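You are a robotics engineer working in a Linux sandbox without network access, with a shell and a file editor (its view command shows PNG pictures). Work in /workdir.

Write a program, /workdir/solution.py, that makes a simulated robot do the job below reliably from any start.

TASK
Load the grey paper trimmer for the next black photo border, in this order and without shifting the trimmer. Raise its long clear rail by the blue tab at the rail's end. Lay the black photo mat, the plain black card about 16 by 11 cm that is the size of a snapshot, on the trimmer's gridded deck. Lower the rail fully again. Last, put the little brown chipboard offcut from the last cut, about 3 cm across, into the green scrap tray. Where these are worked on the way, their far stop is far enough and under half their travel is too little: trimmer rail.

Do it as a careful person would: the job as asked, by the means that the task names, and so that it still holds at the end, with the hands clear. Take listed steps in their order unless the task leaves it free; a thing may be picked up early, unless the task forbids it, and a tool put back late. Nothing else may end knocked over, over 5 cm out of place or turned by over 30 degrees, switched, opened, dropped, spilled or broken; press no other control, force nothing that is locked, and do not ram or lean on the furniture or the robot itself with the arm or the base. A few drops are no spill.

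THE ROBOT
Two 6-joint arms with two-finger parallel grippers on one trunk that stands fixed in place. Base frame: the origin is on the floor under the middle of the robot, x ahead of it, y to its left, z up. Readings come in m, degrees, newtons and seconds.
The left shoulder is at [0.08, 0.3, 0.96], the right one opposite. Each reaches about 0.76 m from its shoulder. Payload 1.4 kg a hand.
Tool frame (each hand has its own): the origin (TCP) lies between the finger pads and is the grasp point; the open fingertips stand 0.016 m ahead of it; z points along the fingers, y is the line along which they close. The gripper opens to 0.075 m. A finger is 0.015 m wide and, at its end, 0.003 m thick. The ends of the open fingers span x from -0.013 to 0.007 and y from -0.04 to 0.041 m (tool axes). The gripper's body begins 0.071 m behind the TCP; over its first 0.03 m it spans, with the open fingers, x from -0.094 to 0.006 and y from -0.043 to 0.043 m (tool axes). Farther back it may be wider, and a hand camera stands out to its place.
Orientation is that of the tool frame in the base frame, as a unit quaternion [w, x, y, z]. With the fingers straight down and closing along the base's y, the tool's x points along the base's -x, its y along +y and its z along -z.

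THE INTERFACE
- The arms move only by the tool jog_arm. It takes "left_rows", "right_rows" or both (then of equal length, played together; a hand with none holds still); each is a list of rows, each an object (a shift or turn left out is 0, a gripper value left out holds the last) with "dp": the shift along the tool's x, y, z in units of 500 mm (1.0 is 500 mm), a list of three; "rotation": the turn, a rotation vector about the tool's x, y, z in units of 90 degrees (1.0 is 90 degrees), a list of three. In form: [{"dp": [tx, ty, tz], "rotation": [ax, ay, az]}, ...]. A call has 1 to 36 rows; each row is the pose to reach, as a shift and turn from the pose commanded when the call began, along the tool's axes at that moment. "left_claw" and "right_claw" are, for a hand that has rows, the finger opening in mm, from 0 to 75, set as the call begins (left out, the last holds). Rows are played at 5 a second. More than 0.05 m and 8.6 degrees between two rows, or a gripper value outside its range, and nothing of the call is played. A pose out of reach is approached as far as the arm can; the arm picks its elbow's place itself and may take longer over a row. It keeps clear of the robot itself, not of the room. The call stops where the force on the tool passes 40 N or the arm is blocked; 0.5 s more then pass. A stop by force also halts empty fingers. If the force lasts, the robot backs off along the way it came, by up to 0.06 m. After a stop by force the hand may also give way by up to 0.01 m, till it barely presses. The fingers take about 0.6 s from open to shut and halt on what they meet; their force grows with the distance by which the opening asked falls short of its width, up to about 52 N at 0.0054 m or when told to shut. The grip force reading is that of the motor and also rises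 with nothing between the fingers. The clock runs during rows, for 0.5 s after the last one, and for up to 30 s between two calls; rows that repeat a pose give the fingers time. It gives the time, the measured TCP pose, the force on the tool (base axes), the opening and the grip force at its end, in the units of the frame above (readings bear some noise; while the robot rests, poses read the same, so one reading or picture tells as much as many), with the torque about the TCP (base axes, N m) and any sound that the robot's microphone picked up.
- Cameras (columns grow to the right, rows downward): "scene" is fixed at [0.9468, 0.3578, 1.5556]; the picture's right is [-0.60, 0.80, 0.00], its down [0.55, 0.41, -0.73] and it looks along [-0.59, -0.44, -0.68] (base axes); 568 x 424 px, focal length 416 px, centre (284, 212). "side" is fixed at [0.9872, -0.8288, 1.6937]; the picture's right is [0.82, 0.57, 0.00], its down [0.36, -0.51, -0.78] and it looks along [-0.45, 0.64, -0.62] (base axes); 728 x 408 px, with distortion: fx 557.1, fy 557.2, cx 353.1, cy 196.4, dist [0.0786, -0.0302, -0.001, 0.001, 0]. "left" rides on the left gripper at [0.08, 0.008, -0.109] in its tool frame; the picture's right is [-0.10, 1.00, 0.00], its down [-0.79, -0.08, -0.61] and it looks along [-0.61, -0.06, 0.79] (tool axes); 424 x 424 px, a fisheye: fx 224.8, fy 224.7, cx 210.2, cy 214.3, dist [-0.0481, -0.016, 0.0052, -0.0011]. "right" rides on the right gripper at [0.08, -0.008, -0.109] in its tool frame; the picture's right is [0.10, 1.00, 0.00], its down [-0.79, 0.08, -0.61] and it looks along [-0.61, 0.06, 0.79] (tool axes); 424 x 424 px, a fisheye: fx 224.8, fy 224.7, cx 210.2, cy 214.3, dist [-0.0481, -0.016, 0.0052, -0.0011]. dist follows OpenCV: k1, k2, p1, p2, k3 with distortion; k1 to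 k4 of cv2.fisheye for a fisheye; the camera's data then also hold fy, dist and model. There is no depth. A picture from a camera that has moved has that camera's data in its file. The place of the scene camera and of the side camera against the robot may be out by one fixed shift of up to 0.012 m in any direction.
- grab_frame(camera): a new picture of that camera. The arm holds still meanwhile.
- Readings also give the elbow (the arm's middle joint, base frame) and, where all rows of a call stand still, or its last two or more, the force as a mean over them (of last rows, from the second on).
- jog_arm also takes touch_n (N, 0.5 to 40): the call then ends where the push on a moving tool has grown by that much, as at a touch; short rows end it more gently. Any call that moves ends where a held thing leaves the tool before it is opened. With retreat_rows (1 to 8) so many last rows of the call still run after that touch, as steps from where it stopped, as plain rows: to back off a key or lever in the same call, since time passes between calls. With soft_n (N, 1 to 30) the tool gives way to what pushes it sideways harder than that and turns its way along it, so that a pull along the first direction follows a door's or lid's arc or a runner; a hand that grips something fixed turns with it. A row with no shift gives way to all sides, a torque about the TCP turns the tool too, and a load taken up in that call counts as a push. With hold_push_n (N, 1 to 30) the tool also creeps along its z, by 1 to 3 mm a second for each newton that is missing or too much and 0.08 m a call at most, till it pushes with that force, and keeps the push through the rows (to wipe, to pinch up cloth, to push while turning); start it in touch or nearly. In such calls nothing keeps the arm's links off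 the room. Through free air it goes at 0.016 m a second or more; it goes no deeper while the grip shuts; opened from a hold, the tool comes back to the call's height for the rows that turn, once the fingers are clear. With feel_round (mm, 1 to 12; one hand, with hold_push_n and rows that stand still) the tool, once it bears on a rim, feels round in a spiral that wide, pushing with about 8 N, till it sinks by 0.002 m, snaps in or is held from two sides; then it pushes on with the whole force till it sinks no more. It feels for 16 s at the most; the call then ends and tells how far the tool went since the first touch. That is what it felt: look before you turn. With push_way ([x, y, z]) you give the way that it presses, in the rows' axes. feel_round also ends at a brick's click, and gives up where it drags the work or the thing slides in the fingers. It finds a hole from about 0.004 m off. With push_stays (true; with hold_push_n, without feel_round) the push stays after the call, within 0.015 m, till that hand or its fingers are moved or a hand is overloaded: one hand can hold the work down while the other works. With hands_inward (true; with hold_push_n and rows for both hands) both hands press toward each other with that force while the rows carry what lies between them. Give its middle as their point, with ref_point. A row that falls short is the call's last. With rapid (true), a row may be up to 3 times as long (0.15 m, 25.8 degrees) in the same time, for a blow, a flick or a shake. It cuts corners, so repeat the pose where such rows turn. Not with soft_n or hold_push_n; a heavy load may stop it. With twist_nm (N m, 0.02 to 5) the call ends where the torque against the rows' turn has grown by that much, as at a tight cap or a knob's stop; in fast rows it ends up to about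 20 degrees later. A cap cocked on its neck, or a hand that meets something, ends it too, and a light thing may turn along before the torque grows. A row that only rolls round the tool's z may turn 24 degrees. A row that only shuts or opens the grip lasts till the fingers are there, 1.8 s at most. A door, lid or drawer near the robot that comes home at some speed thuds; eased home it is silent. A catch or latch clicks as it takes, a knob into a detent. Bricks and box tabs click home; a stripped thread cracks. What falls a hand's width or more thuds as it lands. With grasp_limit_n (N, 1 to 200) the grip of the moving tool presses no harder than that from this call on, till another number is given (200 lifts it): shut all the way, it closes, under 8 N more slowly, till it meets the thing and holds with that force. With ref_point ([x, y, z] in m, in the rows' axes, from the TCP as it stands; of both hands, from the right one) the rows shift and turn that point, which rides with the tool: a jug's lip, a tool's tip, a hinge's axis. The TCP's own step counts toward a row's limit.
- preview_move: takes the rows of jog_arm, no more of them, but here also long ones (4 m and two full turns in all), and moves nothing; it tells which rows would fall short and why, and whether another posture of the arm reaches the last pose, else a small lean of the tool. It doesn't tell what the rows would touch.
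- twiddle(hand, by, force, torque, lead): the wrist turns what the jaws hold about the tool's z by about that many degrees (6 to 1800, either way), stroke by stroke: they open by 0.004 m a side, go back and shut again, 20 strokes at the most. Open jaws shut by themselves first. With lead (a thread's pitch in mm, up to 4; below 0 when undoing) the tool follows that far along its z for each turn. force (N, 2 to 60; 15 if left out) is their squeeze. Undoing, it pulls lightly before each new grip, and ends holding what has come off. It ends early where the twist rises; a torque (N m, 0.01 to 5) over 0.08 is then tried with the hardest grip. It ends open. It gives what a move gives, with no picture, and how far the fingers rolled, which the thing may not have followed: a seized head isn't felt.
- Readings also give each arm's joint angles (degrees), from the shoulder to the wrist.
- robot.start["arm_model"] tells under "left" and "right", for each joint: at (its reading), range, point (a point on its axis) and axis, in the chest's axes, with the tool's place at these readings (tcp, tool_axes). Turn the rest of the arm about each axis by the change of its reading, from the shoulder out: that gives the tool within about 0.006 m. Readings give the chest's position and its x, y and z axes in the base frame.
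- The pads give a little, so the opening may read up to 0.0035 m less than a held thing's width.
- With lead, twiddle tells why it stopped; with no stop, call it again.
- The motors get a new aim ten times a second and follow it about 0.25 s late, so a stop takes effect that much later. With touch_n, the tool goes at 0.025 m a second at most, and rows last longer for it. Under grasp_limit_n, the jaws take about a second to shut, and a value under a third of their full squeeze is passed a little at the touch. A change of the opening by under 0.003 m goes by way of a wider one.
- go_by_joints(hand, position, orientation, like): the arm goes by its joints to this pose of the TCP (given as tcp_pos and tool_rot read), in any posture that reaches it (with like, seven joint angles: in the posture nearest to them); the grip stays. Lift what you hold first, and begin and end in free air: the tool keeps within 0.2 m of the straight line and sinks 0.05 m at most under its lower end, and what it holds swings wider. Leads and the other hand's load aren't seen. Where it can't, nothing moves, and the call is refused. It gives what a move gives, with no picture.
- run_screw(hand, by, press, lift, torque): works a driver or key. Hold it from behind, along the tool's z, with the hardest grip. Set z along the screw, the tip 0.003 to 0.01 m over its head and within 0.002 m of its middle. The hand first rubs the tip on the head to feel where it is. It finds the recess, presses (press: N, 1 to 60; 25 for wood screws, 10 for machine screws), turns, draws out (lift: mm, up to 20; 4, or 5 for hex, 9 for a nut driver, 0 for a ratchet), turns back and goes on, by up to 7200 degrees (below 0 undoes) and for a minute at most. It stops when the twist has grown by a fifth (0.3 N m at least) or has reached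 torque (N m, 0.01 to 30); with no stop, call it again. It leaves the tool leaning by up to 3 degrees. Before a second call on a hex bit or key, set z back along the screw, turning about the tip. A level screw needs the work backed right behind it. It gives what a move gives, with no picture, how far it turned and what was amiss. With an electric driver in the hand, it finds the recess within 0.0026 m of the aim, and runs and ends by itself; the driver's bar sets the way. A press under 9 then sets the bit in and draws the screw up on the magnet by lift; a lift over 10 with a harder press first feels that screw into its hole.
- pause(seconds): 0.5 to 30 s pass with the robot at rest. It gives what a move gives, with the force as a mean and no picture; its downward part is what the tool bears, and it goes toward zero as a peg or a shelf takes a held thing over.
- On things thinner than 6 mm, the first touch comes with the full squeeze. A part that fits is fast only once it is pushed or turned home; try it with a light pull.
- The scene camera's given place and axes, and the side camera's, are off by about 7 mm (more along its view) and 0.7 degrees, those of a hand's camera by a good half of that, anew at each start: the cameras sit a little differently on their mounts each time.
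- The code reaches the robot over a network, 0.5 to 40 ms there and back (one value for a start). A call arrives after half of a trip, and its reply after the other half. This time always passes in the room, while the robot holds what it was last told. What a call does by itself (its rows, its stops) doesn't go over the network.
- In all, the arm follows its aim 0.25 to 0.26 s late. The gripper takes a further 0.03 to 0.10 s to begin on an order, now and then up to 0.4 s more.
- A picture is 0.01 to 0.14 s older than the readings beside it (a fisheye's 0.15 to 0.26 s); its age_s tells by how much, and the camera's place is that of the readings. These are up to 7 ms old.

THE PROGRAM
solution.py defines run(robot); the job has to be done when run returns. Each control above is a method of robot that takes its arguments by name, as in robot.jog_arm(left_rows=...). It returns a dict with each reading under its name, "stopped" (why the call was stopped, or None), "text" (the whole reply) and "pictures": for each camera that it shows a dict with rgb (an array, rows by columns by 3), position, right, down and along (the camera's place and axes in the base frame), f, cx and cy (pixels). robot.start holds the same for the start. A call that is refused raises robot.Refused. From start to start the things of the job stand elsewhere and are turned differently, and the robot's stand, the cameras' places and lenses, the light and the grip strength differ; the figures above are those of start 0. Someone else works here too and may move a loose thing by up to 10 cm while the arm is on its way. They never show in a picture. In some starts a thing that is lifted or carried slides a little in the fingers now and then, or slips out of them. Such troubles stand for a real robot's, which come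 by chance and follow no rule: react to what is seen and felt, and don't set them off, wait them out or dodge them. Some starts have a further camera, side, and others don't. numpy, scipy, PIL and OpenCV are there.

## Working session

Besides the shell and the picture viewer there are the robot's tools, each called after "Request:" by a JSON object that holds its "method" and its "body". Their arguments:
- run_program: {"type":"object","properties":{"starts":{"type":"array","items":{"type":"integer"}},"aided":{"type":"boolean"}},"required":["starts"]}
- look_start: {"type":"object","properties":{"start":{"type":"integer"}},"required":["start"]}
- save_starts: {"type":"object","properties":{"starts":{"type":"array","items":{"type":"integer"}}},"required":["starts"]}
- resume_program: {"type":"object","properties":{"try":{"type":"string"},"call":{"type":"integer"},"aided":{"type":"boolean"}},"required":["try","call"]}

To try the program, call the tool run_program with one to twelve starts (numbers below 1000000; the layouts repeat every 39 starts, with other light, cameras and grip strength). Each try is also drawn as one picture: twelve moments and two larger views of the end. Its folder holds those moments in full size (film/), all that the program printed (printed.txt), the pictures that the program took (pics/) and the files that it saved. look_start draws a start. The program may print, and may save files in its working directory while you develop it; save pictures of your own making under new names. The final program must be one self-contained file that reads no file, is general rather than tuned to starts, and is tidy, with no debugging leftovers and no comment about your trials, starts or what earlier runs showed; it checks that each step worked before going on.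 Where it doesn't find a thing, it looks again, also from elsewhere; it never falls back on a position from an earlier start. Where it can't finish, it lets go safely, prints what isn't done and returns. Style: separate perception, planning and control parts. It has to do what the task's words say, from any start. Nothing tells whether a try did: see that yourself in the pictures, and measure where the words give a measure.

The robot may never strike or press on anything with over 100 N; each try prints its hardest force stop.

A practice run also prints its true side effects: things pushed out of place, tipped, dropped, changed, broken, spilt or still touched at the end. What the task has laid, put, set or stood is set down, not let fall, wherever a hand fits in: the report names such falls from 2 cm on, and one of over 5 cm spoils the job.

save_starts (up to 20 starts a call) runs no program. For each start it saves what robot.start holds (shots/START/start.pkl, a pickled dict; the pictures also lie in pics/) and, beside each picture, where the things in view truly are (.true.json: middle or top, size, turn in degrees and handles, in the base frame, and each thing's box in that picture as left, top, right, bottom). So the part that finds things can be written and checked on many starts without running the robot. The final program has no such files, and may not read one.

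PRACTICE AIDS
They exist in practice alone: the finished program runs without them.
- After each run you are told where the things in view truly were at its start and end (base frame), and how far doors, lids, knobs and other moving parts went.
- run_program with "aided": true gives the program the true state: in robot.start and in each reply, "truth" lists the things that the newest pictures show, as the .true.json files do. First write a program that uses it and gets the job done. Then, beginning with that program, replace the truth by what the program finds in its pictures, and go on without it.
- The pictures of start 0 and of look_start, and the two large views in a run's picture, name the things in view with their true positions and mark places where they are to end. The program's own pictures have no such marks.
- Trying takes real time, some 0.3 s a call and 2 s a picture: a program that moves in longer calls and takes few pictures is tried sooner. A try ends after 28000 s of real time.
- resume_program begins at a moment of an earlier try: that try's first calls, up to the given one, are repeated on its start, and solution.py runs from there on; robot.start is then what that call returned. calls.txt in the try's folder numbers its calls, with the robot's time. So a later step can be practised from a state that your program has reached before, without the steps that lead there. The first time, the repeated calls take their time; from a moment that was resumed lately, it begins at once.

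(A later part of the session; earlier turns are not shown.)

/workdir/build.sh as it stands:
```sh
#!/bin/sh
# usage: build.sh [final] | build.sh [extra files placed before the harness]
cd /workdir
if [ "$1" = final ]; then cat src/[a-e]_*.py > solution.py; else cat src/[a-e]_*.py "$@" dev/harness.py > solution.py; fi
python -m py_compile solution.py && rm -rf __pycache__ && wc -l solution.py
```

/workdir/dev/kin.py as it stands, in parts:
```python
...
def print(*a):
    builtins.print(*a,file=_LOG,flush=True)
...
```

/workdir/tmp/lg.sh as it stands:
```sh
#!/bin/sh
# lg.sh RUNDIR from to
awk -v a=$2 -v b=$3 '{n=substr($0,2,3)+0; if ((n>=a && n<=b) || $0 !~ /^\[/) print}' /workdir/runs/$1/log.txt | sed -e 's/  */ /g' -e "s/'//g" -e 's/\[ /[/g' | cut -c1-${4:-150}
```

```bash
cd /workdir; cat src/c_planning.py
```

```text
# ======================================================================================
# Planning
# ======================================================================================

TOLERANCE = 0.0015
HOVER = 0.048 * UP
OVERHANG, CARRY_HEIGHT = 0.037, 0.016
TAB_OPENING, TAB_BITE, RELEASE_OPENING = 0.028, 0.017, 0.036
UPRIGHT = 45 * DEG


class Goal(namedtuple("Goal", "point R opening spot firmness margin",
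                      defaults=(FINGERTIP, (20, 20, 20), 0.008))):
    """The tool's `spot` is to be at `point`. Each of its axes is drawn towards that of R
    with its own firmness, and all but the fingers' ends keep `margin` from everything."""

    def shifted(self, shift):
        return self._replace(point=self.point + shift)

    def amended(self, shift):
        """The goal to aim at where the arm is known to miss by the opposite of this shift."""
        return self._replace(point=self.point + shift, margin=self.margin - np.linalg.norm(shift))

    def towards(self, other, share):
        swing = turn(share * turn_vector(other.R @ self.R.T))
        return other._replace(point=self.point + share * (other.point - self.point),
                              spot=self.spot + share * (other.spot - self.spot), R=swing @ self.R)


class Posture(namedtuple("Posture", "q cost miss")):
    """Joints for a goal, how far they turn the tool from it, and how far they miss it."""

    @property
    def feasible(self):
        return self.miss < TOLERANCE


def shares(steps):
    """The ends of equal parts of a way, of which there are a few more than `steps`."""
    return np.linspace(0, 1, int(steps) + 2)[1:]


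def box(pose, xs, ys, zs):
    return pose @ Pose(np.mean([xs, ys, zs], axis=1)), np.ptp([xs, ys, zs], axis=1) / 2


def box_distances(points, centres, axes, halves):
    beyond = np.abs((points - centres) @ axes) - halves
    return np.linalg.norm(beyond.clip(0), axis=-1) + beyond.max(-1).clip(None, 0)


Hull = namedtuple("Hull", "tool centres centres_as_read radii")


def arm_hull(world, side, q, opening):
    """Spheres round the arm from the fingers' ends, which come first, to the elbow."""
    tool, tool_as_read, joints = world.corrected(side, q)
    half = opening / 2
    paired = [[0.002, half + 0.002, 0.014, 0.003], [-0.006, half + 0.005, -0.02, 0.012],
              [-0.024, half + 0.006, -0.021, 0.008], [-0.043, half + 0.009, -0.04, 0.011],
              [-0.063, half + 0.012, -0.054, 0.014], [-0.081, half + 0.013, -0.061, 0.017],
              *([x, half + 0.027, -0.06, 0.005] for x in (0.002, -0.02, -0.042)),
              *([x, 0.032, -0.082, 0.013] for x in (-0.005, -0.044, -0.083))]
    middle = [[0.088, world.mounts[side].p[1], -0.12, 0.019], [0.04, 0, -0.12, 0.012],
              [-0.07, 0, -0.095, 0.025], [-0.043, 0, -0.12, 0.037], [-0.043, 0, -0.165, 0.037]]
    hand = np.array([[x, sign * y, z, r] for x, y, z, r in paired for sign in (1, -1)] + middle)
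    wrist_motor = 1.8 * joints[4] - 0.8 * tool_as_read(hand[-1, :3])
    links = np.vstack([wrist_motor, np.linspace(joints[3], joints[2], 5)])
    return Hull(tool, *(np.vstack([pose(hand[:, :3]), links]) for pose in (tool, tool_as_read)),
                np.r_[hand[:, 3], 0.038, 0.048, np.full(4, 0.043)])


class Planner:
    """Postures and paths for one arm, among the things as they are known now."""

    # How far the joints keep from their limits, and the elbow from being straight.
    LOW_MARGIN, HIGH_MARGIN = np.radians([[4, 4, 24, 3, 10, 3], [4, 4, 6, 3, 10, 3]])
    BENT_ELBOW = 45 * DEG
    STRICTNESS = 2000
    # Among the gaps from obstacles to spheres: those from the things to the fingers' ends.
    WORKING_GAPS = np.s_[3:, :4]

    def __init__(self, world, side, other):
        self.world, self.side, self.kinematics = world, side, world.kinematics[side]
        self.low = self.kinematics.low + self.LOW_MARGIN
        self.high = self.kinematics.high - self.HIGH_MARGIN
        self.other_arm = arm_hull(world, other.side, other.q, other.opening)
        poses, halves = zip(*self.obstacles())
        self.boxes = (np.array([[pose.p] for pose in poses]), np.array([pose.R for pose in poses]),
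                      np.array(halves)[:, None])

    def obstacles(self):
        world = self.world
        yield box(ORIGIN, *zip(BEAM_LOW + 0.004, BEAM_HIGH - 0.004))
        for kinematics in world.kinematics.values():
            yield box(Pose(kinematics.points[0]), (-0.05, 0.05), (-0.05, 0.05), (-0.06, 0.08))
        if "edge" in world.slots:
            yield box(world.pose("edge"), (-2, 2), (0, 2), (-0.2, 0))
        else:
            yield box(Pose(world.table_z * UP), (-2, 2), (-2, 2), (-0.2, 0))
        if "trimmer" in world.slots:
            trimmer = world.pose("trimmer")
            yield box(trimmer, BASE_X, BASE_Y, (-DECK_HEIGHT, 0))
            yield box(trimmer, BASE_X, (0.13, BASE_Y[1]), (0, 0.015))
            if world.rail_angle is not None:
                yield box(rail_pose(trimmer, world.rail_angle), RAIL_X, (TAB_Y[0], HINGE[1]), TAB_Z)
        if world.tray:
            for side, wall in itertools.product((-1, 1), (0, 1)):
                extent = spans(TRAY_SIZE)
                extent[wall] = side * (TRAY_SIZE[wall] / 2 - np.array([0, 0.003]))
                yield box(world.tray, *extent, (0, TRAY_HEIGHT))

    def tool(self, q):
        return self.world.corrected(self.side, q)[0]

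    def gaps(self, q, opening, in_air=False):
        """The tool's pose and the free distance round each sphere of the arm. Unless the
        hand is to be in the air, the fingers' ends only have to avoid the robot itself."""
        hull, other = arm_hull(self.world, self.side, q, opening), self.other_arm
        to_boxes = box_distances(hull.centres, *self.boxes)
        if not in_air:
            to_boxes[self.WORKING_GAPS] = np.inf
        to_arm = (np.linalg.norm(hull.centres - other.centres[:, None], axis=-1)
                  - other.radii[:, None] - 0.03)
        # The robot itself stops where its readings put the arm against its body.
        to_body = box_distances(hull.centres_as_read, *(part[0] for part in self.boxes)) - 0.002
        return hull.tool, np.min([to_boxes.min(0), to_arm.min(0), to_body], axis=0) - hull.radii

    def azimuth(self, point):
        x, y, _ = point - self.kinematics.points[0]
        return np.arctan2(y, x)

    def leaning(self, point, lean, roll=0.0):
        """The tool pointing down at a point, leaning away from the shoulder and rolled."""
        bearing = self.azimuth(point)
        pointing = np.sin(lean) * heading(bearing) - np.cos(lean) * UP
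        return tool_axes(pointing, heading(bearing + np.pi / 2)) @ turn(roll * UP)

    def solve(self, goal, seed, tether=0.2):
        """The posture that meets the goal best while it is drawn towards `seed`."""
        def faults(q):
            tool, gaps = self.gaps(q, goal.opening)
            musts = np.r_[tool(goal.spot) - goal.point, (goal.margin - gaps).clip(0)]
            wishes = ((tool.R - goal.R) * goal.firmness).ravel()
            comforts = np.r_[tether * (q - seed), 5 * max(self.BENT_ELBOW - q[2], 0)]
            return self.STRICTNESS * musts, wishes, comforts

        q = least_squares(lambda q: np.concatenate(faults(q)),
                          np.clip(seed, self.low + 1e-4, self.high - 1e-4),
                          bounds=(self.low, self.high), xtol=1e-4, ftol=1e-4, max_nfev=60).x
        musts, wishes, _ = faults(q)
        return Posture(q, wishes @ wishes, np.abs(musts).max() / self.STRICTNESS)

    def posture(self, goal):
        """The best posture for the goal, whatever the arm's present one."""
        pose, seeds = Pose(goal.point - goal.R @ goal.spot, goal.R), []
        swivel = self.kinematics.axes[0, 2] * self.azimuth(pose([0, 0, -0.17]))
        for wrist in (0.9, -0.3):
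            guess = np.array([swivel, 0.6, 1.5, wrist, np.pi / 2, 0])
            seeds.append(self.kinematics.inverse(pose, guess, self.low, self.high))
        return self.solve(goal, min(seeds, key=lambda seed: seed[1])[0])

    def along(self, goals, seed, step=0.02, tolerance=TOLERANCE):
        """Postures along straight lines through the goals, or None where that cannot be done."""
        line = goals[:1]
        for start, end in zip(goals, goals[1:]):
            size = max(np.linalg.norm(end.point - start.point),
                       0.12 * np.linalg.norm(turn_vector(end.R @ start.R.T)))
            line += [start.towards(end, share) for share in shares(size / step)]
        postures = [self.solve(line[0], seed)]
        for start, end in zip(line, line[1:]):
            if postures[-1].miss > tolerance:
                return None
            q = postures[-1].q
            reached = self.solve(end, q)
            # Near the wrist's singularity the joints go far, and would stray from the line.
            postures += [self.solve(start.towards(end, share), q + share * (reached.q - q), 3)
                         for share in shares(np.abs(reached.q - q).max() / (14 * step))[:-1]]
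            postures.append(reached)
        return postures if max(posture.miss for posture in postures) < tolerance else None

    def transit(self, start, end, opening):
        """Waypoints in joint space from one posture to another through free air."""
        def room(q):
            return self.gaps(q, opening, in_air=True)[1]

        needed = np.minimum(np.minimum(room(start), room(end)) - 0.003, 0.035)

        def clear(a, b):
            steps = np.linspace(a, b, int(np.abs(b - a).max() / 0.04) + 2)
            return all((room(q) > needed).all() for q in steps[::-1])

        rng = np.random.default_rng(0)
        for spread in np.linspace(0, 0.8, 400):
            via = np.clip((start + end) / 2 + spread * rng.normal(size=6), self.low, self.high)
            if clear(start, via) and clear(end, via):
                return [via, end]
        return None


def look_goal(planner, point, distance, lean, roll):
    """The hand camera looking past the fingers at a point."""
    spot = planner.world.mounts[planner.side](distance * unit([0, -0.25, 1]))
    return Goal(point, planner.leaning(point, lean, roll), WIDE_OPEN, spot, (5, 5, 5), 0.04)


def rail_goal(trimmer, angle, finger, bite):
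    """The tab between the fingers, which come from the deck's side, and against the lower
    finger (-1) or the upper (1). There is so much play that they cannot drag the trimmer."""
    rail = rail_pose(trimmer, angle)
    dip = np.interp(angle, [3 * DEG, 40 * DEG], [27 * DEG, 8 * DEG])
    inward = np.interp(angle, [4 * DEG, 12 * DEG], [0.007, 0.01])
    point = rail([TAB_X[0], TAB_Y[0] + inward, np.interp(finger, [-1, 1], TAB_Z)])
    return Goal(point, rail.R @ tool_axes([np.cos(dip), 0.12, -np.sin(dip)], UP), TAB_OPENING,
                FINGERTIP + [0, finger * TAB_OPENING / 2, -bite], (2, 5, 2), 0.006)


def swing_goals(trimmer, start, end, first_bite=TAB_BITE):
    """Goals for turning the rail between two angles: the way in, the swing, the way out."""
    def at(angle):
        # Near upright the rail has to be pulled down; lower, it sinks by its own weight.
        finger = -1 if end > start else np.interp(angle, [45 * DEG, 85 * DEG], [-1, 1])
        # The fingers draw back as they go, so that their friction offsets their sideways push.
        bite = np.interp(abs(angle - start), [0, RAIL_TRAVEL], [first_bite, 0.01])
        return rail_goal(trimmer, angle, finger, bite)

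    def way_out(angle):
        loose = at(angle - 1.2 * DEG)
        if angle > UPRIGHT:
            return [loose, loose.shifted(-0.075 * trimmer.R[:, 0])]
        rail = rail_pose(trimmer, angle)
        beside = loose.shifted(-0.03 * rail.R[:, 1])
        return [loose, beside, beside.shifted(0.06 * rail.R[:, 2])]

    angles = start + (end - start) * shares(abs(end - start) / (3 * DEG))
    return way_out(start)[::-1], [at(angle) for angle in angles], way_out(end)


def plan_swing(planner, start, end):
    """The goals of a swing. Where the raised tab is at the very end of the arm's reach, the
    rail stops a little short on its way up, and is taken by less of the tab on its way down."""
    trimmer = planner.world.pose("trimmer")
    for ease in np.linspace(0, 1, 6):
        if end > start:
            way_in, swing, way_out = swing_goals(trimmer, start, end - 5 * DEG * ease)
        else:
            way_in, swing, way_out = swing_goals(trimmer, start, end, TAB_BITE * (1 - 0.7 * ease))
        if planner.posture(swing[-1] if end > start else way_in[-1]).cost < 10:
            break
    return way_in, swing, way_out


def sideways(bearing, dip, flip):
    """The tool pointing along a bearing and a little down, one finger over the other."""
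    return tool_axes(np.cos(dip) * heading(bearing) - np.sin(dip) * UP, flip * UP)


Slide = namedtuple("Slide", "cost q goals target")


def plan_slide(planner, route, on_deck):
    """How the shut fingers can slide the mat's middle through the points of a route, or None."""
    mat, trimmer, edge = (planner.world.pose(name) for name in ("mat", "trimmer", "edge"))
    spots = itertools.product((0, 0.03, -0.03, 0.06, -0.06), (0, 0.038, -0.038), [0])
    best = None
    for spot, roll in itertools.product(sorted(spots, key=np.linalg.norm), (0, 1, -1)):
        if best and np.linalg.norm(spot) > best.cost:
            break
        points = np.array(route) + mat.R @ spot
        local = trimmer.local(points) * [1, 1, 0]
        if on_deck:
            points, room = trimmer(local), -outside(local, DECK_X, DECK_Y) - 0.003
        else:
            points[:, 2], room = edge.p[2], outside(local, BASE_X, BASE_Y) - 0.03
        if room.min() < 0 or edge.local(points)[:, 1].min() < 0.012:
            continue
        first = Goal(points[0], planner.leaning(points[0], 0, roll), 0, FINGERTIP, (1, 1, 3), 0.015)
        posture = planner.posture(first)
        R = planner.tool(posture.q).R
        goals = [first._replace(point=point, R=R, firmness=(6, 6, 6)) for point in points]
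        if path := planner.along([goals[0].shifted(HOVER), *goals], posture.q, 0.05):
            cost = np.linalg.norm(spot) + 0.004 * (posture.cost + path[-1].cost)
            if not best or cost < best.cost:
                best = Slide(cost, path[0].q, goals, Pose(route[-1], mat.R))
    return best


def plan_slide_on_deck(planner):
    """A slide that brings all of the mat onto the deck if some of it lies there. Or None."""
    mat, trimmer = planner.world.pose("mat"), planner.world.pose("trimmer")
    middle = trimmer([0, trimmer.local(mat.p)[1].clip(-0.04, 0.02), 0])
    return plan_slide(planner, [mat.p, middle], on_deck=True)


def route_is_clear(world, route):
    """Whether the sliding mat keeps away from the other things, once it is under way."""
    others = [world.pose("trimmer")(outline(rectangle(BASE_X, BASE_Y), [DARKER] * 4).points)]
    if world.tray:
        others.append(world.tray(outline(centred_rectangle(TRAY_SIZE), [DARKER] * 4).points))
    if world.offcut:
        others.append(world.offcut(np.c_[OFFCUT_OUTLINE, np.zeros(4)]))
    middles = np.vstack([np.linspace(start, end, 15) for start, end in zip(route, route[1:])])
    seen_from_mat = (np.vstack(others) - middles[:, None]) @ world.pose("mat").R
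    gaps = outside(seen_from_mat, *spans(MAT_SIZE)).min(1)
    return gaps.min() > min(gaps[0] - 0.002, 0.006)


def plan_slide_to_edge(planner):
    """A slide past the other things to where the mat overhangs the table and can be pinched."""
    mat, trimmer, edge = (planner.world.pose(name) for name in ("mat", "trimmer", "edge"))
    (x, y, _), trimmer_x = edge.local(mat.p), edge.local(trimmer.p)[0]
    away = np.sign(x - trimmer_x)
    wide_x = x + away * 0.04
    end_y = overhang(edge, Pose(edge([x, 0, 0]), mat.R), x) - OVERHANG
    for end_x in trimmer_x + away * np.array([0.21, 0.23, 0.25, 0.28]):
        detours = ([], [(x, end_y)], [(end_x, y)], [(wide_x, y), (wide_x, end_y)])
        routes = [edge([(*point, 0) for point in [(x, y), *vias, (end_x, end_y)]])
                  for vias in detours]
        routes = [route for route in routes if route_is_clear(planner.world, route)]
        if routes and plan_pinch(planner, Pose(routes[0][-1], mat.R)):
            for route in routes:
                if slide := plan_slide(planner, route, on_deck=False):
                    return slide
    return None


def overhang(edge, mat, along):
    """How far the mat stands out over the table's edge at a place along that edge."""
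    depths = np.arange(0, 0.12, 0.0005)
    points = mat.local(edge([[along, -depth, 0] for depth in depths]))
    return depths[outside(points, *spans(MAT_SIZE)) < 0].max(initial=0)


def wedge_goals(R, pivot, width, bite):
    """The stages in which the fingers shut on the mat's overhang. It stays wedged between the
    lower finger and the upper one's tip, and tilts up about its far side. Beyond a moderate
    tilt it would slide off, so it is bent for the rest of the fingers' incline."""
    flip, incline = np.sign(R[2, 1]), np.arccos(abs(R[2, 1]))
    inward, goals = unit(flip * R[:, 1] * [1, 1, 0]), []
    widest, bend = bite * np.sin(incline), max(incline - 22 * DEG, 12 * DEG)
    for gap in np.linspace(widest, 0, np.clip(int(widest / LEAST_CLAW_STEP), 1, 3) + 1):
        slope = incline - np.arcsin(gap / bite)
        tilt = max(slope - bend, slope / 6) + DEG
        goals.append(Goal(pivot + (width - bite) * (np.sin(tilt) * UP - np.cos(tilt) * inward), R,
                          gap + 0.001, FINGERTIP + [0, flip * gap / 2, 0], (30, 30, 30), 0.01))
    return goals[:-1] + [goals[-1]._replace(opening=0)]


Pinch = namedtuple("Pinch", "q way_in stages held")


def plan_pinch(planner, mat):
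    """How to take the overhanging mat, with the fingers as level as the room allows. Or None."""
    def awkwardness(choice):
        incline, slant, offset, flip = choice
        may_slide_off = incline > 45 * DEG
        return incline + 0.5 * abs(slant) + 200 * offset ** 2 - 0.5 * flip + 1.5 * may_slide_off

    choices = itertools.product(np.radians([12, 24, 34, 43, 52]), np.radians([0, 10, -20, 20]),
                                (0, 0.017, 0.033, 0.047, -0.033), (1, -1))
    pinches = (try_pinch(planner, mat, *choice) for choice in sorted(choices, key=awkwardness))
    return next(filter(None, pinches), None)


def try_pinch(planner, mat, incline, slant, offset, flip):
    """The pinch at `offset` along the table's edge from the mat's middle, if it can be done."""
    edge = planner.world.pose("edge")
    place = edge.local(mat.p)[0] + offset
    far = edge.local(mat(centred_rectangle(MAT_SIZE)))[:, 1].max()
    free = overhang(edge, mat, place)
    bite = min(0.03, (free - 0.007) / np.cos(incline) ** 2, free + 0.003)
    if bite < 0.019 / np.sqrt(np.cos(incline)):
        return None
    flat = sideways(edge.yaw + np.pi / 2 + slant, 0, flip)
    R = turn(-incline * edge.R[:, 0]) @ flat
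    stages = wedge_goals(R, edge([place, far, 0]), far + free, bite)
    around = stages[0]._replace(opening=stages[0].opening + 0.03)
    before = around.shifted(-(bite * np.cos(incline) + 0.012) * R[:, 2])
    above = before.shifted(HOVER)._replace(firmness=(8, 4, 4))
    postures = [planner.posture(before)]
    for goal in (before, around, stages[0], stages[-1]):
        postures.append(planner.solve(goal, postures[-1].q))
        if not postures[-1].feasible or postures[-1].cost > 9:
            return None
    rising = planner.along([before, above], postures[0].q)
    rim = FINGERTIP - [0, 0, bite * (1 + np.cos(incline)) / 2]
    held = Pose(edge([place, -free, 0]) - flat @ rim, flat).inverse() @ mat
    if rising and plan_carry(planner, postures[-1].q, held):
        return Pinch(rising[-1].q, [above, before, around], stages, held)
    return None


def release_goals(tip, bearing, flip):
    """Goals that let the mat's near side down at a point of the deck. The opened fingers
    tip up until it slides off the lower one, on which it would otherwise stay."""
    lower_tip = FINGERTIP - [0, flip * RELEASE_OPENING / 2, 0]
    opened, tipped = (Goal(tip + 0.007 * UP, sideways(bearing, dip * DEG, flip), RELEASE_OPENING,
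                           lower_tip, firmness, 0.003)
                      for dip, firmness in ((30, (18, 6, 6)), (72, (4, 12, 2))))
    back = tipped.shifted(0.004 * UP - 0.015 * heading(bearing))
    return [opened, tipped, back, back.shifted(HOVER)._replace(firmness=(2, 5, 2))]


def far_side(held):
    """The middle of the held mat's far side, in the tool frame."""
    return np.r_[held.p[:2], held(centred_rectangle(MAT_SIZE))[:, 2].max()]


Carry = namedtuple("Carry", "path over release target")


def plan_carry(planner, q, held):
    """How to carry the mat, whose pose in the tool frame is `held`, low over the table
    and to let it down square on the deck. Or None."""
    tool, trimmer = planner.tool(q), planner.world.pose("trimmer")
    flip = np.sign(tool.R[2, 1])
    bearing = tool.yaw - flip * np.pi / 2
    skew = (Pose(np.zeros(3), sideways(0, 0, flip)) @ held).yaw
    foot = far_side(held)

    def carried(point, bearing):
        return Goal(np.r_[point[:2], trimmer.p[2] + CARRY_HEIGHT],
                    sideways(bearing, 13 * DEG, flip), 0, foot, (15, 3, 3), 0.01)

    def effort(choice):
        swing, nearer, leeway = choice
        return abs(swing) + 20 * nearer + 2 * leeway

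    raised = carried(tool(foot), bearing)
    now = raised._replace(point=tool(foot), R=tool.R)
    swings = wrapped(trimmer.yaw - skew - bearing, np.pi / 2) + np.arange(-2, 3) * np.pi / 2
    for swing, nearer, leeway in sorted(itertools.product(swings, (0, 0.07), (1, 3)), key=effort):
        end, flat = bearing + swing, sideways(bearing + swing, 0, flip)
        target = Pose(trimmer([0, -nearer, 0]), turn((end + skew) * UP))
        # The mat goes a little farther as it slides off the finger.
        laid = Pose(target.p - flat @ held.p - 0.014 * heading(end), flat)
        release = release_goals(laid(FINGERTIP) - 0.009 * heading(end), end, flip)
        if any(planner.posture(goal).cost > 8 * leeway for goal in release[:2]):
            continue
        over = carried(laid(foot), end)
        midway = carried((raised.point + over.point) / 2, bearing + swing / 2)
        path = planner.along([now, raised, midway, over], q)
        lowering = path and planner.along([over, release[0]], path[-1].q)
        if (lowering and lowering[-1].cost < 4 * leeway
                and max(posture.cost for posture in path) < 20 + 5 * leeway
                and planner.along(release, lowering[-1].q, 0.04)):
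            dip = np.arcsin(-planner.tool(lowering[-1].q).R[2, 2])
            touching = release[0].shifted(0.08 * max(dip - 30 * DEG, 0) * UP)
            return Carry([posture.q for posture in path], over, [touching, *release], target)
    return None


Pick = namedtuple("Pick", "cost q goal")


def plan_pick(planner):
    """The best way to set both fingertips on the table, one on each side of the offcut."""
    offcut, picks = planner.world.offcut, []
    choices = itertools.product(OFFCUT_GRIPS, (0, np.pi), (0, -0.25, 0.25))
    for (normal, width), flip, slant in choices:
        R = tool_axes(-UP, heading(offcut.yaw + normal + flip + slant))
        goal = Goal(offcut.p, R, width + 0.013 + 0.012 * abs(slant), FINGERTIP, (0, 120, 2), 0.01)
        posture = planner.posture(goal)
        above = planner.solve(goal.shifted(HOVER), posture.q)
        if posture.feasible and above.feasible and posture.cost < 6:
            nearly_down = planner.solve(goal.shifted(0.012 * UP), posture.q)
            room = planner.gaps(nearly_down.q, goal.opening, in_air=True)[1].min()
            cost = posture.cost + 80 * width + 4 * abs(slant) + 600 * max(0.008 - room, 0)
            picks.append(Pick(cost, above.q, goal))
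    return min(picks, key=lambda pick: pick.cost, default=None)


def plan_drop(planner, q):
    """Goals that take the held offcut over the tray's wall and down to its floor. Or None."""
    tray, tool = planner.world.tray, planner.tool(q)
    here = Goal(tool(FINGERTIP), tool.R, 0.025, FINGERTIP, (1, 3, 3), 0.008)
    nearer = -heading(planner.azimuth(tray.p)) @ tray.R * np.r_[TRAY_SIZE / 2 - 0.03, 0]
    for shift in (0, 0.5, 1, -0.5, -1):
        floor = tray(shift * nearer + (TRAY_FLOOR + 0.006) * UP)
        swing = turn((planner.azimuth(floor) - planner.azimuth(here.point)) * UP)
        down = here._replace(point=floor, R=swing @ tool.R)
        goals = [here, down.shifted(HOVER - (floor - tray.p) * UP), down]
        if planner.along(goals, q, 0.04):
            return goals
    return None
```

```bash
cd /workdir; cat src/d_control.py; cat dev/harness.py; grep -n -E "SETBACK|STOP" runs/049_start444/log.txt | cut -c1-200 | head -20; grep -c . runs/049_start444/log.txt
```

```text
# ======================================================================================
# Control
# ======================================================================================

class Arm:
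    """Drives one arm along paths in joint space, making up for the joints' friction."""

    STIFFNESS = np.array([80, 80, 80, 10, 10, 10])
    FRICTION = np.array([0.28, 0.35, 0.25, 0.03, 0.045, 0.05])
    SIGNS_OF_SHORTFALL = ("commanded pose is now", "out of reach")

    def __init__(self, robot, side, kinematics):
        self.robot, self.side, self.kinematics = robot, side, kinematics
        self.note(robot.start)
        self.aim = self.command = self.q
        self.commanded_pose, self.commanded_opening = read_pose(robot.start, side), WIDE_OPEN
        self.in_step = True  # whether the robot's own command is known exactly

    def note(self, reading):
        q = np.radians(reading[self.side + "_joint angles"])[Kinematics.MOVING]
        tool, _, jacobian = self.kinematics.chain(q)
        J, miss = jacobian[:3], reading[self.side + "_tcp_pos"] - tool.p
        self.q = q + J.T @ np.linalg.solve(J @ J.T + 0.02 * np.eye(3), miss)
        self.opening = reading[self.side + "_grip_width"]
        self.squeeze = reading[self.side + "_grip_force"]

    @property
    def state(self):
        return ArmState(self.side, self.q, np.tanh((self.q - self.command) / 0.002), self.opening)

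    def friction_lag(self, q):
        """How far each joint trails its command while it moves."""
        load = np.abs(self.kinematics.weight_torques(*self.kinematics.chain(q)))
        return (self.FRICTION + 0.065 * load) / self.STIFFNESS

    def swing_to(self, q):
        """Let the robot find its own way to a posture in free air."""
        pose = self.kinematics.forward(q)
        x, y, z, w = Rotation.from_matrix(pose.R).as_quat().tolist()
        reply = self.robot.go_by_joints(hand=self.side, position=pose.p.tolist(),
                                        orientation=[w, x, y, z],
                                        like=np.degrees(np.insert(q, 2, 0)).tolist())
        self.aim, self.in_step = q, True
        return self.conclude(reply, q)

    def conclude(self, reply, command):
        """Take in the reply to a move. Tells whether the move ran to its end."""
        self.note(reply)
        if reply["stopped"] or any(sign in reply["text"] for sign in self.SIGNS_OF_SHORTFALL):
            self.aim = self.command = self.q
            self.commanded_pose, self.in_step = read_pose(reply, self.side), False
            return False
        self.command, self.commanded_pose = command, self.kinematics.forward(command)
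        return True

    def play(self, commands, **options):
        for first in range(0, len(commands), 36):
            batch, origin = commands[first:first + 36], self.commanded_pose.inverse()
            steps = [origin @ self.kinematics.forward(q) for q in batch]
            rows = [{"dp": (step.p / 0.5).tolist(),
                     "rotation": (turn_vector(step.R) / (np.pi / 2)).tolist()} for step in steps]
            reply = self.robot.jog_arm(**{self.side + "_rows": rows}, **options)
            if not self.conclude(reply, batch[-1]):
                return False
        return True

    @property
    def holding(self):
        return self.commanded_opening == 0 and self.opening > 0.00015 and self.squeeze > 2

    def claw(self, opening, force=200):
        """The options of a move that also sets the fingers."""
        self.commanded_opening = opening
        return {self.side + "_claw": float(1000 * min(opening, WIDE_OPEN)), "grasp_limit_n": force}

    def grip(self, opening, force=200):
        if opening != self.commanded_opening:
            self.play([self.command] * 6, **self.claw(opening, force))

    def rest(self):
        self.note(self.robot.pause(seconds=1.0))

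    def timed(self, waypoints, speed):
        """The path from the present aim as one posture a row, easing in and out."""
        knots = np.array([self.aim, *waypoints])
        fine = np.vstack([np.linspace(a, b, 8) for a, b in zip(knots, knots[1:])])
        poses = [self.kinematics.forward(q) for q in fine]
        twists = np.array([a.twist_to(b) for a, b in zip(poses, poses[1:])])
        turns = np.abs(np.diff(fine, axis=0))
        # The straighter the elbow, the more the hand sways when it turns.
        sway = 0.2 * turns[:, 2] / np.sin(fine[1:, 2].clip(20 * DEG, 90 * DEG)) ** 2
        rows = np.max([np.maximum(np.linalg.norm(twists[:, :3], axis=1), sway) / (0.2 * speed),
                       np.linalg.norm(twists[:, 3:], axis=1) / min(1.2 * speed, 5 * DEG),
                       turns.max(1) / (6 * DEG)], axis=0)
        clock = np.r_[0, np.cumsum(rows + 1e-9)]
        pace = np.r_[0.5, np.ones(int(clock[-1])), 0.5, 0.2]
        times = np.cumsum(pace) / pace.sum() * clock[-1]
        return np.column_stack([np.interp(times, clock, column) for column in fine.T])

    def follow(self, waypoints, speed=0.13, press=0.0, **options):
        """Go through the postures, the fingertips pressing down with `press` newtons."""
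        lead, commands = self.command - self.aim, []
        for q in self.timed(waypoints, speed):
            lag = self.friction_lag(q)
            lead = (lead.clip(-lag, lag) + 12 * (q - self.aim)).clip(-lag, lag)
            commands.append(q + lead - press * self.kinematics.chain(q)[2][2] / self.STIFFNESS)
            self.aim = q
        return self.play(commands + commands[-1:], **options)


# ---------------------------------------------------------------- dev harness
import pickle as _pk, time as _time, traceback as _tb, sys as _sys, copy as _copy
np.set_printoptions(suppress=True, linewidth=200, precision=1)
_LOG = open("log.txt", "w"); _S = dict(n=0, t=0, truth={}, views=[], worker=None)
def log(*a): print(f"[{_S['n']:3d} {_S['t']:5.0f}]", *a, file=_LOG, flush=True)
def _where():
    f = _sys._getframe(2); names = []
    while f and f.f_code.co_name != "run": names.append(f.f_code.co_name); f = f.f_back
    return ">".join(n for n in names[::-1] if n not in ("play", "go", "_w", "<listcomp>", "follow", "accomplish", "<lambda>", "advance_mat", "mat_lies_on_deck", "offcut_lies_in_tray"))[-40:]
class _Robot:
    def __init__(s, r): s.r = r; s.start = r.start; s.Refused = r.Refused
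    def __getattr__(s, name):
        def _w(**kw):
            out = getattr(s.r, name)(**kw); _S['n'] += 1; _S['t'] = out.get('t', _S['t']); _S['last'] = out
            if name == "grab_frame": _S['pic'] = out['pictures'][kw['camera']]
            if name == "grab_frame" and out.get('truth'):
                for t in out['truth']:
                    if t['name'] in ("trimmer rail", "black photo mat", "chipboard offcut", "trimmer deck", "green scrap tray"):
                        d = {k: t[k] for k in ("centre", "top", "now", "yaw", "top_z", "tilt") if k in t and not (k == "centre" and "now" in t)}
                        if 'own_corners' in t:
                            c = np.array(t['own_corners']); d['yaw'] = round(float(np.degrees(np.arctan2(*(c[1]-c[0])[1::-1])))); d['cz'] = [round((z-0.76)*1000) for z in c[:, 2].tolist()]
                        if _S['truth'].get(t['name']) != d: _S['truth'][t['name']] = d; log("   TRUE", t['name'], d)
            return out
        return _w
_conclude = Arm.conclude
def _c(self, reply, command):
    aim = self.aim; ok = _conclude(self, reply, command); W = _S['worker'].world
    e = (self.kinematics.forward(self.q)(FINGERTIP) - self.kinematics.forward(aim)(FINGERTIP)) * 1e3
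    tip = W.tool(self.state)(FINGERTIP)
    if "trimmer" in W.slots: T = W.pose("trimmer"); T = Pose.flat(*T.p[:2], T.yaw, W.table_z); tip = T.local(tip); e = e @ T.R
    log(_where(), self.side[0], "tip", tip * 1e3, "miss", e, "F", reply[self.side + "_force"], "w", round(self.opening * 1e3, 1), reply[self.side + "_grip_force"], "" if ok else "STOP " + str(reply["stopped"]) + str(np.degrees(self.q)) + " ".join(l for l in reply["text"].split("\n") if not l.startswith(("left_", "right_", "t:", "chest", "truth")))[:600])
    return ok
Arm.conclude = _c
_absorb = World.absorb
def _a(self, view, names):
    b = view.on_hand and "trimmer" in self.slots and self.pose("trimmer").local(self.tool(view.arm)(FINGERTIP))
    r = _absorb(self, view, names)
    log("   absorb", view.name, "".join(n[0] for n in names), "->", "".join(n[0] for n in r), "" if b is False else (self.pose("trimmer").local(self.tool(view.arm)(FINGERTIP)) - b) * 1e3)
    return r
World.absorb = _a
_picture = Worker.picture
def _p(self, camera):
    v = _picture(self, camera); W = self.world
    _S['views'].append(dict(n=_S['n'], where=_where(), name=camera, pic=_S['pic'], arm=v.arm and tuple(v.arm), spheres=v.spheres, truth=dict(_S['truth']),
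        world={k: (("P", x.p, x.R) if isinstance(x, Pose) else _copy.deepcopy(x)) for k, x in vars(W).items() if k not in ("kinematics", "mounts")}))
    return v
Worker.picture = _p
_back = Worker.back_off
def _b(self): log("SETBACK", _sys.exc_info()[1]); _back(self)
Worker.back_off = _b
_init = Worker.__init__
def _i(self, robot): _init(self, robot); _S['worker'] = self
Worker.__init__ = _i
def _fmt(r):
    if isinstance(r, Pose):
        T = _S['worker'].world.pose("trimmer"); return f"P{T.local(r.p)[:2]*1e3} {(r.yaw-T.yaw)/DEG:.0f}"
    if isinstance(r, Goal): return f"G{-np.degrees(np.arcsin(r.R[2,2])):.0f}"
    if isinstance(r, (tuple, list)) and len(r) > 5: return _fmt(r[:1]) + f"..{len(r)}"
    if isinstance(r, (tuple, list)) and len(r) < 6: return "(" + ", ".join(map(_fmt, r)) + ")"
    if isinstance(r, (float, np.floating)): return f"{r:.3f}"
    return str(r)[:40].replace("\n", "")
def _spy(name):
    f = globals()[name]
    def _w(*a, **k):
        t0 = _time.process_time(); r = f(*a, **k); log("  ", name, "=>", _fmt(r), f"{_time.process_time()-t0:.1f}s"); return r
    globals()[name] = _w
for _n in [n for n in list(globals()) if n.startswith(("find_", "measure_", "plan_", "offcut_cand")) and n not in ("plan_swing", "plan_slide", "find_offcut")]: _spy(_n)
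_run = run
def run(robot):
    t0 = _time.process_time()
    try: _run(_Robot(robot))
    except Exception: log(_tb.format_exc()); print(_tb.format_exc()[-600:])
    log("END cpu", round(_time.process_time() - t0))
    _pk.dump(dict(start={k: v for k, v in robot.start.items()}, views=_S['views']), open("views.pkl", "wb"))
186
```

```bash
cd /workdir; grep -n -B3 -A1 -E "TRUE trimmer (deck|rail)" runs/049_start444/log.txt | sed -e 's/  */ /g' -e "s/'//g" | cut -c1-190 | head -70
```

```text
1:[ 1 0] TRUE trimmer rail {now: -0.0}
2-[ 1 0] TRUE black photo mat {centre: [0.18, 0.46, 0.762], top_z: 0.764, yaw: -2, cz: [0, 0, 0, 0]}
3:[ 1 0] TRUE trimmer deck {top: [0.417, 0.43, 0.771], yaw: 0.0}
4-[ 1 0] TRUE chipboard offcut {centre: [0.034, 0.555, 0.761], yaw: -35.0, tilt: 0}
--
56-[ 31 85] turn_rail>trace l tip [-15. 237.7 376.4] miss [ 0.2 1.3 -2.5] F [1.0, 0.5, 1.2] w 56.0 0.0 
57-[ 32 91] locate_rail>look_at>travel l tip [-75.4 -63.9 108.3] miss [ 0.5 -0.3 -0. ] F [-0.6, 0.6, 1.5] w 56.0 0.2 
58-[ 33 93] locate_rail>look_at>grip l tip [-75.7 -63.8 107.9] miss [ 0.1 -0.2 -0.5] F [0.1, 0.7, 2.0] w 75.2 0.0 
59:[ 34 93] TRUE trimmer rail {now: 98.7}
60-[ 34 93] absorb left tmef -> tmef [-0.6 0.1 -0.1]
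--
109-[ 70 266] carry_mat>trace l tip [-18.1 -22.4 74.4] miss [-0.1 -0.6 -0.9] F [0.2, 0.0, -1.8] w 35.6 0.0 
110-[ 71 268] locate_mat>look_at>travel l tip [-28.7 -72.2 109.6] miss [ 1. 0.6 -1.2] F [5.1, 1.3, -0.9] w 35.6 0.1 
111-[ 72 270] locate_mat>look_at>grip l tip [-29.5 -72.6 109.8] miss [ 0. 0.2 -1. ] F [1.3, -0.2, -0.2] w 74.8 0.1 
112:[ 73 270] TRUE trimmer rail {now: 87.7}
113-[ 73 270] TRUE black photo mat {centre: [0.424, 0.366, 0.772], top_z: 0.775, yaw: -172, cz: [11, 11, 8, 9]}
114:[ 73 270] TRUE trimmer deck {top: [0.434, 0.424, 0.771], yaw: -12.0}
115-[ 73 270] absorb left tmef -> mef [-0.1 -0. -0.3]
--
137-[ 90 314] turn_rail>trace l tip [ 62.2 -216. 69.9] miss [-1.2 -0.2 -1.8] F [1.6, 0.5, -3.8] w 28.0 0.2 
138-[ 91 320] locate_rail>look_at>travel l tip [-72.1 -78.7 110.3] miss [-0.2 -0.3 1.7] F [0.4, 0.8, 0.0] w 28.0 0.1 
139-[ 92 322] locate_rail>look_at>grip l tip [-72.2 -78.9 110.5] miss [-0.3 -0.5 1.9] F [-1.1, -1.2, -0.4] w 75.2 0.1 
140:[ 93 322] TRUE trimmer rail {now: 0.1}
141-[ 93 322] TRUE black photo mat {centre: [0.424, 0.366, 0.77], top_z: 0.772, yaw: -172, cz: [11, 11, 8, 9]}
```

```bash
cd /workdir; tmp/lg.sh 049_start444 40 74 170 | grep -v absorb; ls runs/049_start444 runs/049_start444/film
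```

```text
[40 133] slide_mat>travel l tip [-237.7 30.9 48.2] miss [-0.6 0.5 0.2] F [-0.5, 0.2, 1.5] w 75.2 0.1 
[42 140] slide_mat>grip l tip [-239.2 28.7 46.4] miss [-1.9 -1.4 -1.5] F [-0.3, 0.0, 0.1] w 0.0 0.2 
[43 142] slide_mat>trace l tip [-238. 30.1 0.7] miss [-1.3 0.2 0.8] F [0.7, 1.4, 2.8] w 0.0 0.1 
[44 144] slide_mat>trace l tip [-237.8 30.3 0.4] miss [-1. 0.3 0.5] F [0.0, 0.4, 5.8] w 0.0 0.2 
[45 144] TRUE black photo mat {centre: [0.18, 0.46, 0.761], top_z: 0.761, yaw: -2, cz: [0, 0, 1, 0]}
[47 149] slide_mat>trace l tip [-209.7 -85.8 1.1] miss [0.2 4.9 1.1] F [2.1, 3.5, 4.3] w 0.0 0.0 
[48 150] slide_mat>trace l tip [-209.7 -88.8 47.9] miss [0.3 1.9 -0. ] F [-0.2, 0.0, -3.2] w 0.0 0.0 
[49 153] locate_mat>look_at>travel l tip [-207.2 -96.1 102.6] miss [-0.4 -0.7 -1.3] F [-1.4, 0.3, -0.6] w 0.0 0.2 
[50 155] locate_mat>look_at>grip l tip [-206.5 -96.1 103.2] miss [0.3 -0.5 -0.7] F [-2.0, 0.3, 0.2] w 75.2 0.0 
[51 155] TRUE black photo mat {centre: [0.208, 0.343, 0.762], top_z: 0.764, yaw: -4, cz: [-1, -1, 0, 0]}
[51 155] find_mat => True 0.6s
[51 155] plan_slide_on_deck => None 0.0s
[51 155] plan_carry => (([0.7 0.9 2.1 1.3 2. -2. ])..24, G13, (G30, G30, G72, G72, G72), P[0. -70.] 0) 22.2s
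[51 155] plan_pinch => ([0.8 0.8 2. 1.5 2. -1.9], (G22, G22, G22), (G22, G22, G22, G22), P[-411. -441.3] 181) 28.7s
[52 187] pinch_mat>grip l tip [-206.2 -95.8 103.6] miss [0.6 -0.2 -0.3] F [-1.0, 1.2, -0.3] w 43.2 0.1 
[53 195] pinch_mat>travel l tip [-177. -143.8 63.2] miss [1.8 5.9 4.3] F [-1.7, 2.8, 3.0] w 43.2 0.0 
[54 196] pinch_mat>travel l tip [-178.4 -150.2 59.1] miss [0.5 -0.8 0.3] F [-0.1, 0.3, 0.8] w 43.2 0.0 
[56 199] pinch_mat>trace l tip [-179.2 -150.8 9.6] miss [0.1 -1.7 -1.6] F [-0.9, 1.1, 1.7] w 43.2 0.1 
[58 201] pinch_mat>approach>trace l tip [-188.2 -128.5 1.7] miss [-0.7 0.6 -0.5] F [1.0, -1.1, 0.2] w 43.2 0.0 
[59 203] pinch_mat>approach>trace l tip [-193.2 -115.3 -4.2] miss [-1.1 0.6 -0.7] F [-0.4, -1.4, 1.2] w 43.2 0.2 
[60 206] pinch_mat>grip l tip [-193.6 -113.9 -2.7] miss [-1.4 1.8 0.6] F [0.3, -1.5, 1.0] w 12.8 0.0 
[61 207] pinch_mat>trace l tip [-192.7 -113.4 1.6] miss [-1.3 1.6 1.2] F [0.4, -1.3, -3.0] w 8.0 0.3 
[62 209] pinch_mat>trace l tip [-192.2 -112.2 10.4] miss [-0.6 1.7 3.6] F [0.7, -1.4, -1.4] w 5.2 0.2 
[63 210] pinch_mat>trace l tip [-191.9 -110.2 20.3] miss [-0.2 1. 0.2] F [0.5, -1.2, -2.8] w 1.6 32.3 
[64 212] plan_carry => (([0.7 0.9 2.1 1.3 2. -2. ])..24, G13, (G30, G30, G72, G72, G72), P[-0. -70.] 0) 23.0s
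[65 243] carry_mat l tip [-52. -61.7 134.9] miss [-55.2 -11.1 43.5] F [-6.8, -2.6, -0.9] w 1.6 32.5 
[66 248] carry_mat l tip [5.2 -47.3 94.9] miss [0.5 -0.8 -1.9] F [3.9, 3.7, -0.6] w 1.6 32.5 
[67 252] carry_mat>approach>trace l tip [-17.8 -34.3 61.6] miss [-0.2 0.4 -0.9] F [-2.8, -4.8, 0.1] w 1.6 32.6 
[68 256] carry_mat>approach>trace l tip [-16.1 -26.8 53.7] miss [-0. -0. -1.2] F [-1.8, -3.9, 2.7] w 1.6 32.6 
[69 258] carry_mat>grip l tip [-15.8 -26.5 54.3] miss [0.1 0.1 -0.6] F [1.4, 1.2, 0.8] w 35.6 0.1 
[70 266] carry_mat>trace l tip [-18.1 -22.4 74.4] miss [-0.1 -0.6 -0.9] F [0.2, 0.0, -1.8] w 35.6 0.0 
[71 268] locate_mat>look_at>travel l tip [-28.7 -72.2 109.6] miss [1. 0.6 -1.2] F [5.1, 1.3, -0.9] w 35.6 0.1 
[72 270] locate_mat>look_at>grip l tip [-29.5 -72.6 109.8] miss [0. 0.2 -1. ] F [1.3, -0.2, -0.2] w 74.8 0.1 
[73 270] TRUE trimmer rail {now: 87.7}
[73 270] TRUE black photo mat {centre: [0.424, 0.366, 0.772], top_z: 0.775, yaw: -172, cz: [11, 11, 8, 9]}
[73 270] TRUE trimmer deck {top: [0.434, 0.424, 0.771], yaw: -12.0}
[73 270] find_mat => True 0.9s
[74 274] locate_rail>look_at>travel l tip [-76.3 -63.1 107.5] miss [-0.6 1.1 -0.5] F [3.2, -0.1, -0.4] w 74.8 0.1 
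runs/049_start444:
calls.txt
film
film.png
log.txt
pics
printed.txt
solution.py
views.pkl

runs/049_start444/film:
00_0s.png
01_14s.png
02_45s.png
03_58s.png
04_91s.png
05_105s.png
06_153s.png
07_210s.png
08_274s.png
09_306s.png
10_360s.png
11_396s.png
```

```bash
cd /workdir; python -c "
from PIL import Image
ims=[Image.open('runs/049_start444/film/'+n) for n in ('07_210s.png','08_274s.png')]
print(ims[0].size)
w,h=ims[0].size
o=Image.new('RGB',(2*w,h))
for i,m in enumerate(ims): o.paste(m,(i*w,0))
o.save('tmp/a.png')"; cat tmp/replay.py; cat tmp/mkresume.py; cat tmp/b1.py; cat runs/049_start444/printed.txt | head; sed -n 63,72p runs/049_start444/calls.txt | cut -c1-200
```

```text
(640, 400)
import sys,glob,pickle,time; sys.path[:0]=['/workdir/tmp']
exec(''.join(open(f'/workdir/src/{n}.py').read() for n in('a_geometry','b_perception','c_planning')))
np.set_printoptions(suppress=True,linewidth=200,precision=1)
def load(run):
    D=pickle.load(open(sorted(glob.glob(f'/workdir/runs/{run}*'))[0]+'/views.pkl','rb')); return D['start'],D['views']
def restore(start,v,absorb=True):
    W=World(start)
    for k,x in v['world'].items(): setattr(W,k,Pose(x[1],x[2]) if isinstance(x,tuple) and len(x)==3 and isinstance(x[0],str) else copy.deepcopy(x))
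    view=View(v['name'],v['pic'],v['arm'] and ArmState(*v['arm'])); W.place_camera(view); view.spheres=v['spheres']
    if v['arm']:
        view.hide_own_gripper(W.mount(v['name']))
        if absorb: W.absorb(view,("trimmer","mat","edge","fingers"))
    return W,view
def convert(run,start,V):
    if run[:3]>='048': return
    W=World(start); Rs={('left','mount'):W.mounts['left'].R}
    for v in V:
        if v['name'] in('scene','side') and v['name'] not in Rs: Rs[v['name']]=View(v['name'],v['pic'],None).stated.R
    for v in V:
        w=v['world']; A=np.eye(len(w['x']))
        for k,R in Rs.items(): s=w['slots'][k]; A[s,s]=np.kron(np.eye(2),R.T)
        w['x']=A@w['x']; w['covariance']=A@w['covariance']@A.T
# mkresume.py RUN CALL body.py : builds solution.py that restores the world of the last view up to CALL
import sys,pickle,glob,base64,subprocess,zlib
run,call,body=sys.argv[1],int(sys.argv[2]),sys.argv[3]
D=pickle.load(open(sorted(glob.glob(f'/workdir/runs/{run}*'))[0]+'/views.pkl','rb'))
sys.path.insert(0,'/workdir/tmp'); from replay import *
v=[v for v in D['views'] if v['n']<=call and v['name']=='left'][-1]; W,_=restore(D['start'],v)
st={k:(("P",x.p,x.R) if isinstance(x,Pose) else x) for k,x in vars(W).items() if k not in("kinematics","mounts")}
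s0={k:x for k,x in D['start'].items() if k not in('pictures','truth','text')}
blob=base64.b64encode(zlib.compress(pickle.dumps((st,s0,{k:(m.p,m.R) for k,m in W.mounts.items()})))).decode()
open('/workdir/tmp/_res.py','w').write(f'''
import pickle as _p2, base64 as _b2, zlib as _z2
def resumed(robot):
    st,s0,m=_p2.loads(_z2.decompress(_b2.b64decode("{blob}")))
    def init(self,start):
        self.kinematics={{s:Kinematics(s0,s) for s in SIDES}}; self.mounts={{k:Pose(*x) for k,x in m.items()}}
        for k,x in st.items(): setattr(self,k,Pose(x[1],x[2]) if isinstance(x,tuple) and len(x)==3 and isinstance(x[0],str) else x)
    World.__init__=init
    robot.start.setdefault("pictures",{{}})
    w=Worker(robot); w.fixed_cameras={[n for n in D['start']['pictures'] if n not in('left','right')]}
    return w
'''+open(body).read())
subprocess.run(['/workdir/build.sh','tmp/_res.py'])
LAG=[12,4]
def wedge_goals(R, pivot, width, bite):
    flip, incline = np.sign(R[2, 1]), np.arccos(abs(R[2, 1]))
    inward, goals = unit(flip * R[:, 1] * [1, 1, 0]), []
    widest = bite * np.sin(incline)
    for gap in np.linspace(widest, 0, int(widest / (LAG[1]/1000)) + 1):
        slope = incline - np.arcsin(gap / bite)
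        tilt = max(slope - LAG[0] * DEG, slope / 6) + DEG
        goals.append(Goal(pivot + (width - bite) * (np.sin(tilt) * UP - np.cos(tilt) * inward), R,
                          gap + 0.001, FINGERTIP + [0, flip * gap / 2, 0], (30, 30, 30), 0.01))
    return goals[:-1] + [goals[-1]._replace(opening=0)]
def run(robot):
    w=resumed(robot); w.arm.swing_to(w.arm.q); worker=w
    for dy in (0,2,-2,-4,0):
      for lag in ((30,7,0),(30,7,1),(34,11,0)):
        LAG[:]=lag
        for _ in range(3):
            pinch=plan_pinch(w.planner(), w.world.pose("mat"))
            if pinch and pinch.stages[0].opening>0.022: break
            slide_mat(w, plan_slide_to_edge(w.planner()), 2.5); locate_mat(w)
        arm, (above, before, around) = worker.arm, pinch.way_in
        arm.grip(around.opening); worker.travel(pinch.q); worker.trace([above, before], 0.05); worker.glance()
        err=dy*0.001*w.world.pose("edge").R[:,1]
        amendment = worker.approach(before, around.amended(err)).point - around.point
        arm.grip(pinch.stages[0].opening+0.008*lag[2], 30); S=[(round(arm.opening*1e3,1),arm.squeeze)]
        for stage in pinch.stages[1:]:
            with contextlib.suppress(Setback):
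                worker.trace([stage.amended(amendment)], **arm.claw(stage.opening, 30))
            S.append((round(arm.opening*1e3,1),arm.squeeze))
        arm.rest(); w.picture("left")
        log("RESULT",lag,dy,arm.holding,S,_S['truth'].get('black photo mat'))
        for stage in pinch.stages[-2::-1]:
            with contextlib.suppress(Setback):
                worker.trace([stage.amended(amendment)], **arm.claw(stage.opening, 30))
        arm.grip(around.opening); worker.trace([around,before,above],0.05); w.world.loosen("mat",[0.005,0.005,0.05]); locate_mat(w)
63 210.2 s jog_arm
64 211.7 s pause
65 242.6 s jog_arm
66 247.5 s jog_arm
67 252.3 s jog_arm
68 256.0 s jog_arm
69 258.0 s jog_arm
70 266.2 s jog_arm
71 268.4 s jog_arm
72 270.4 s jog_arm
```

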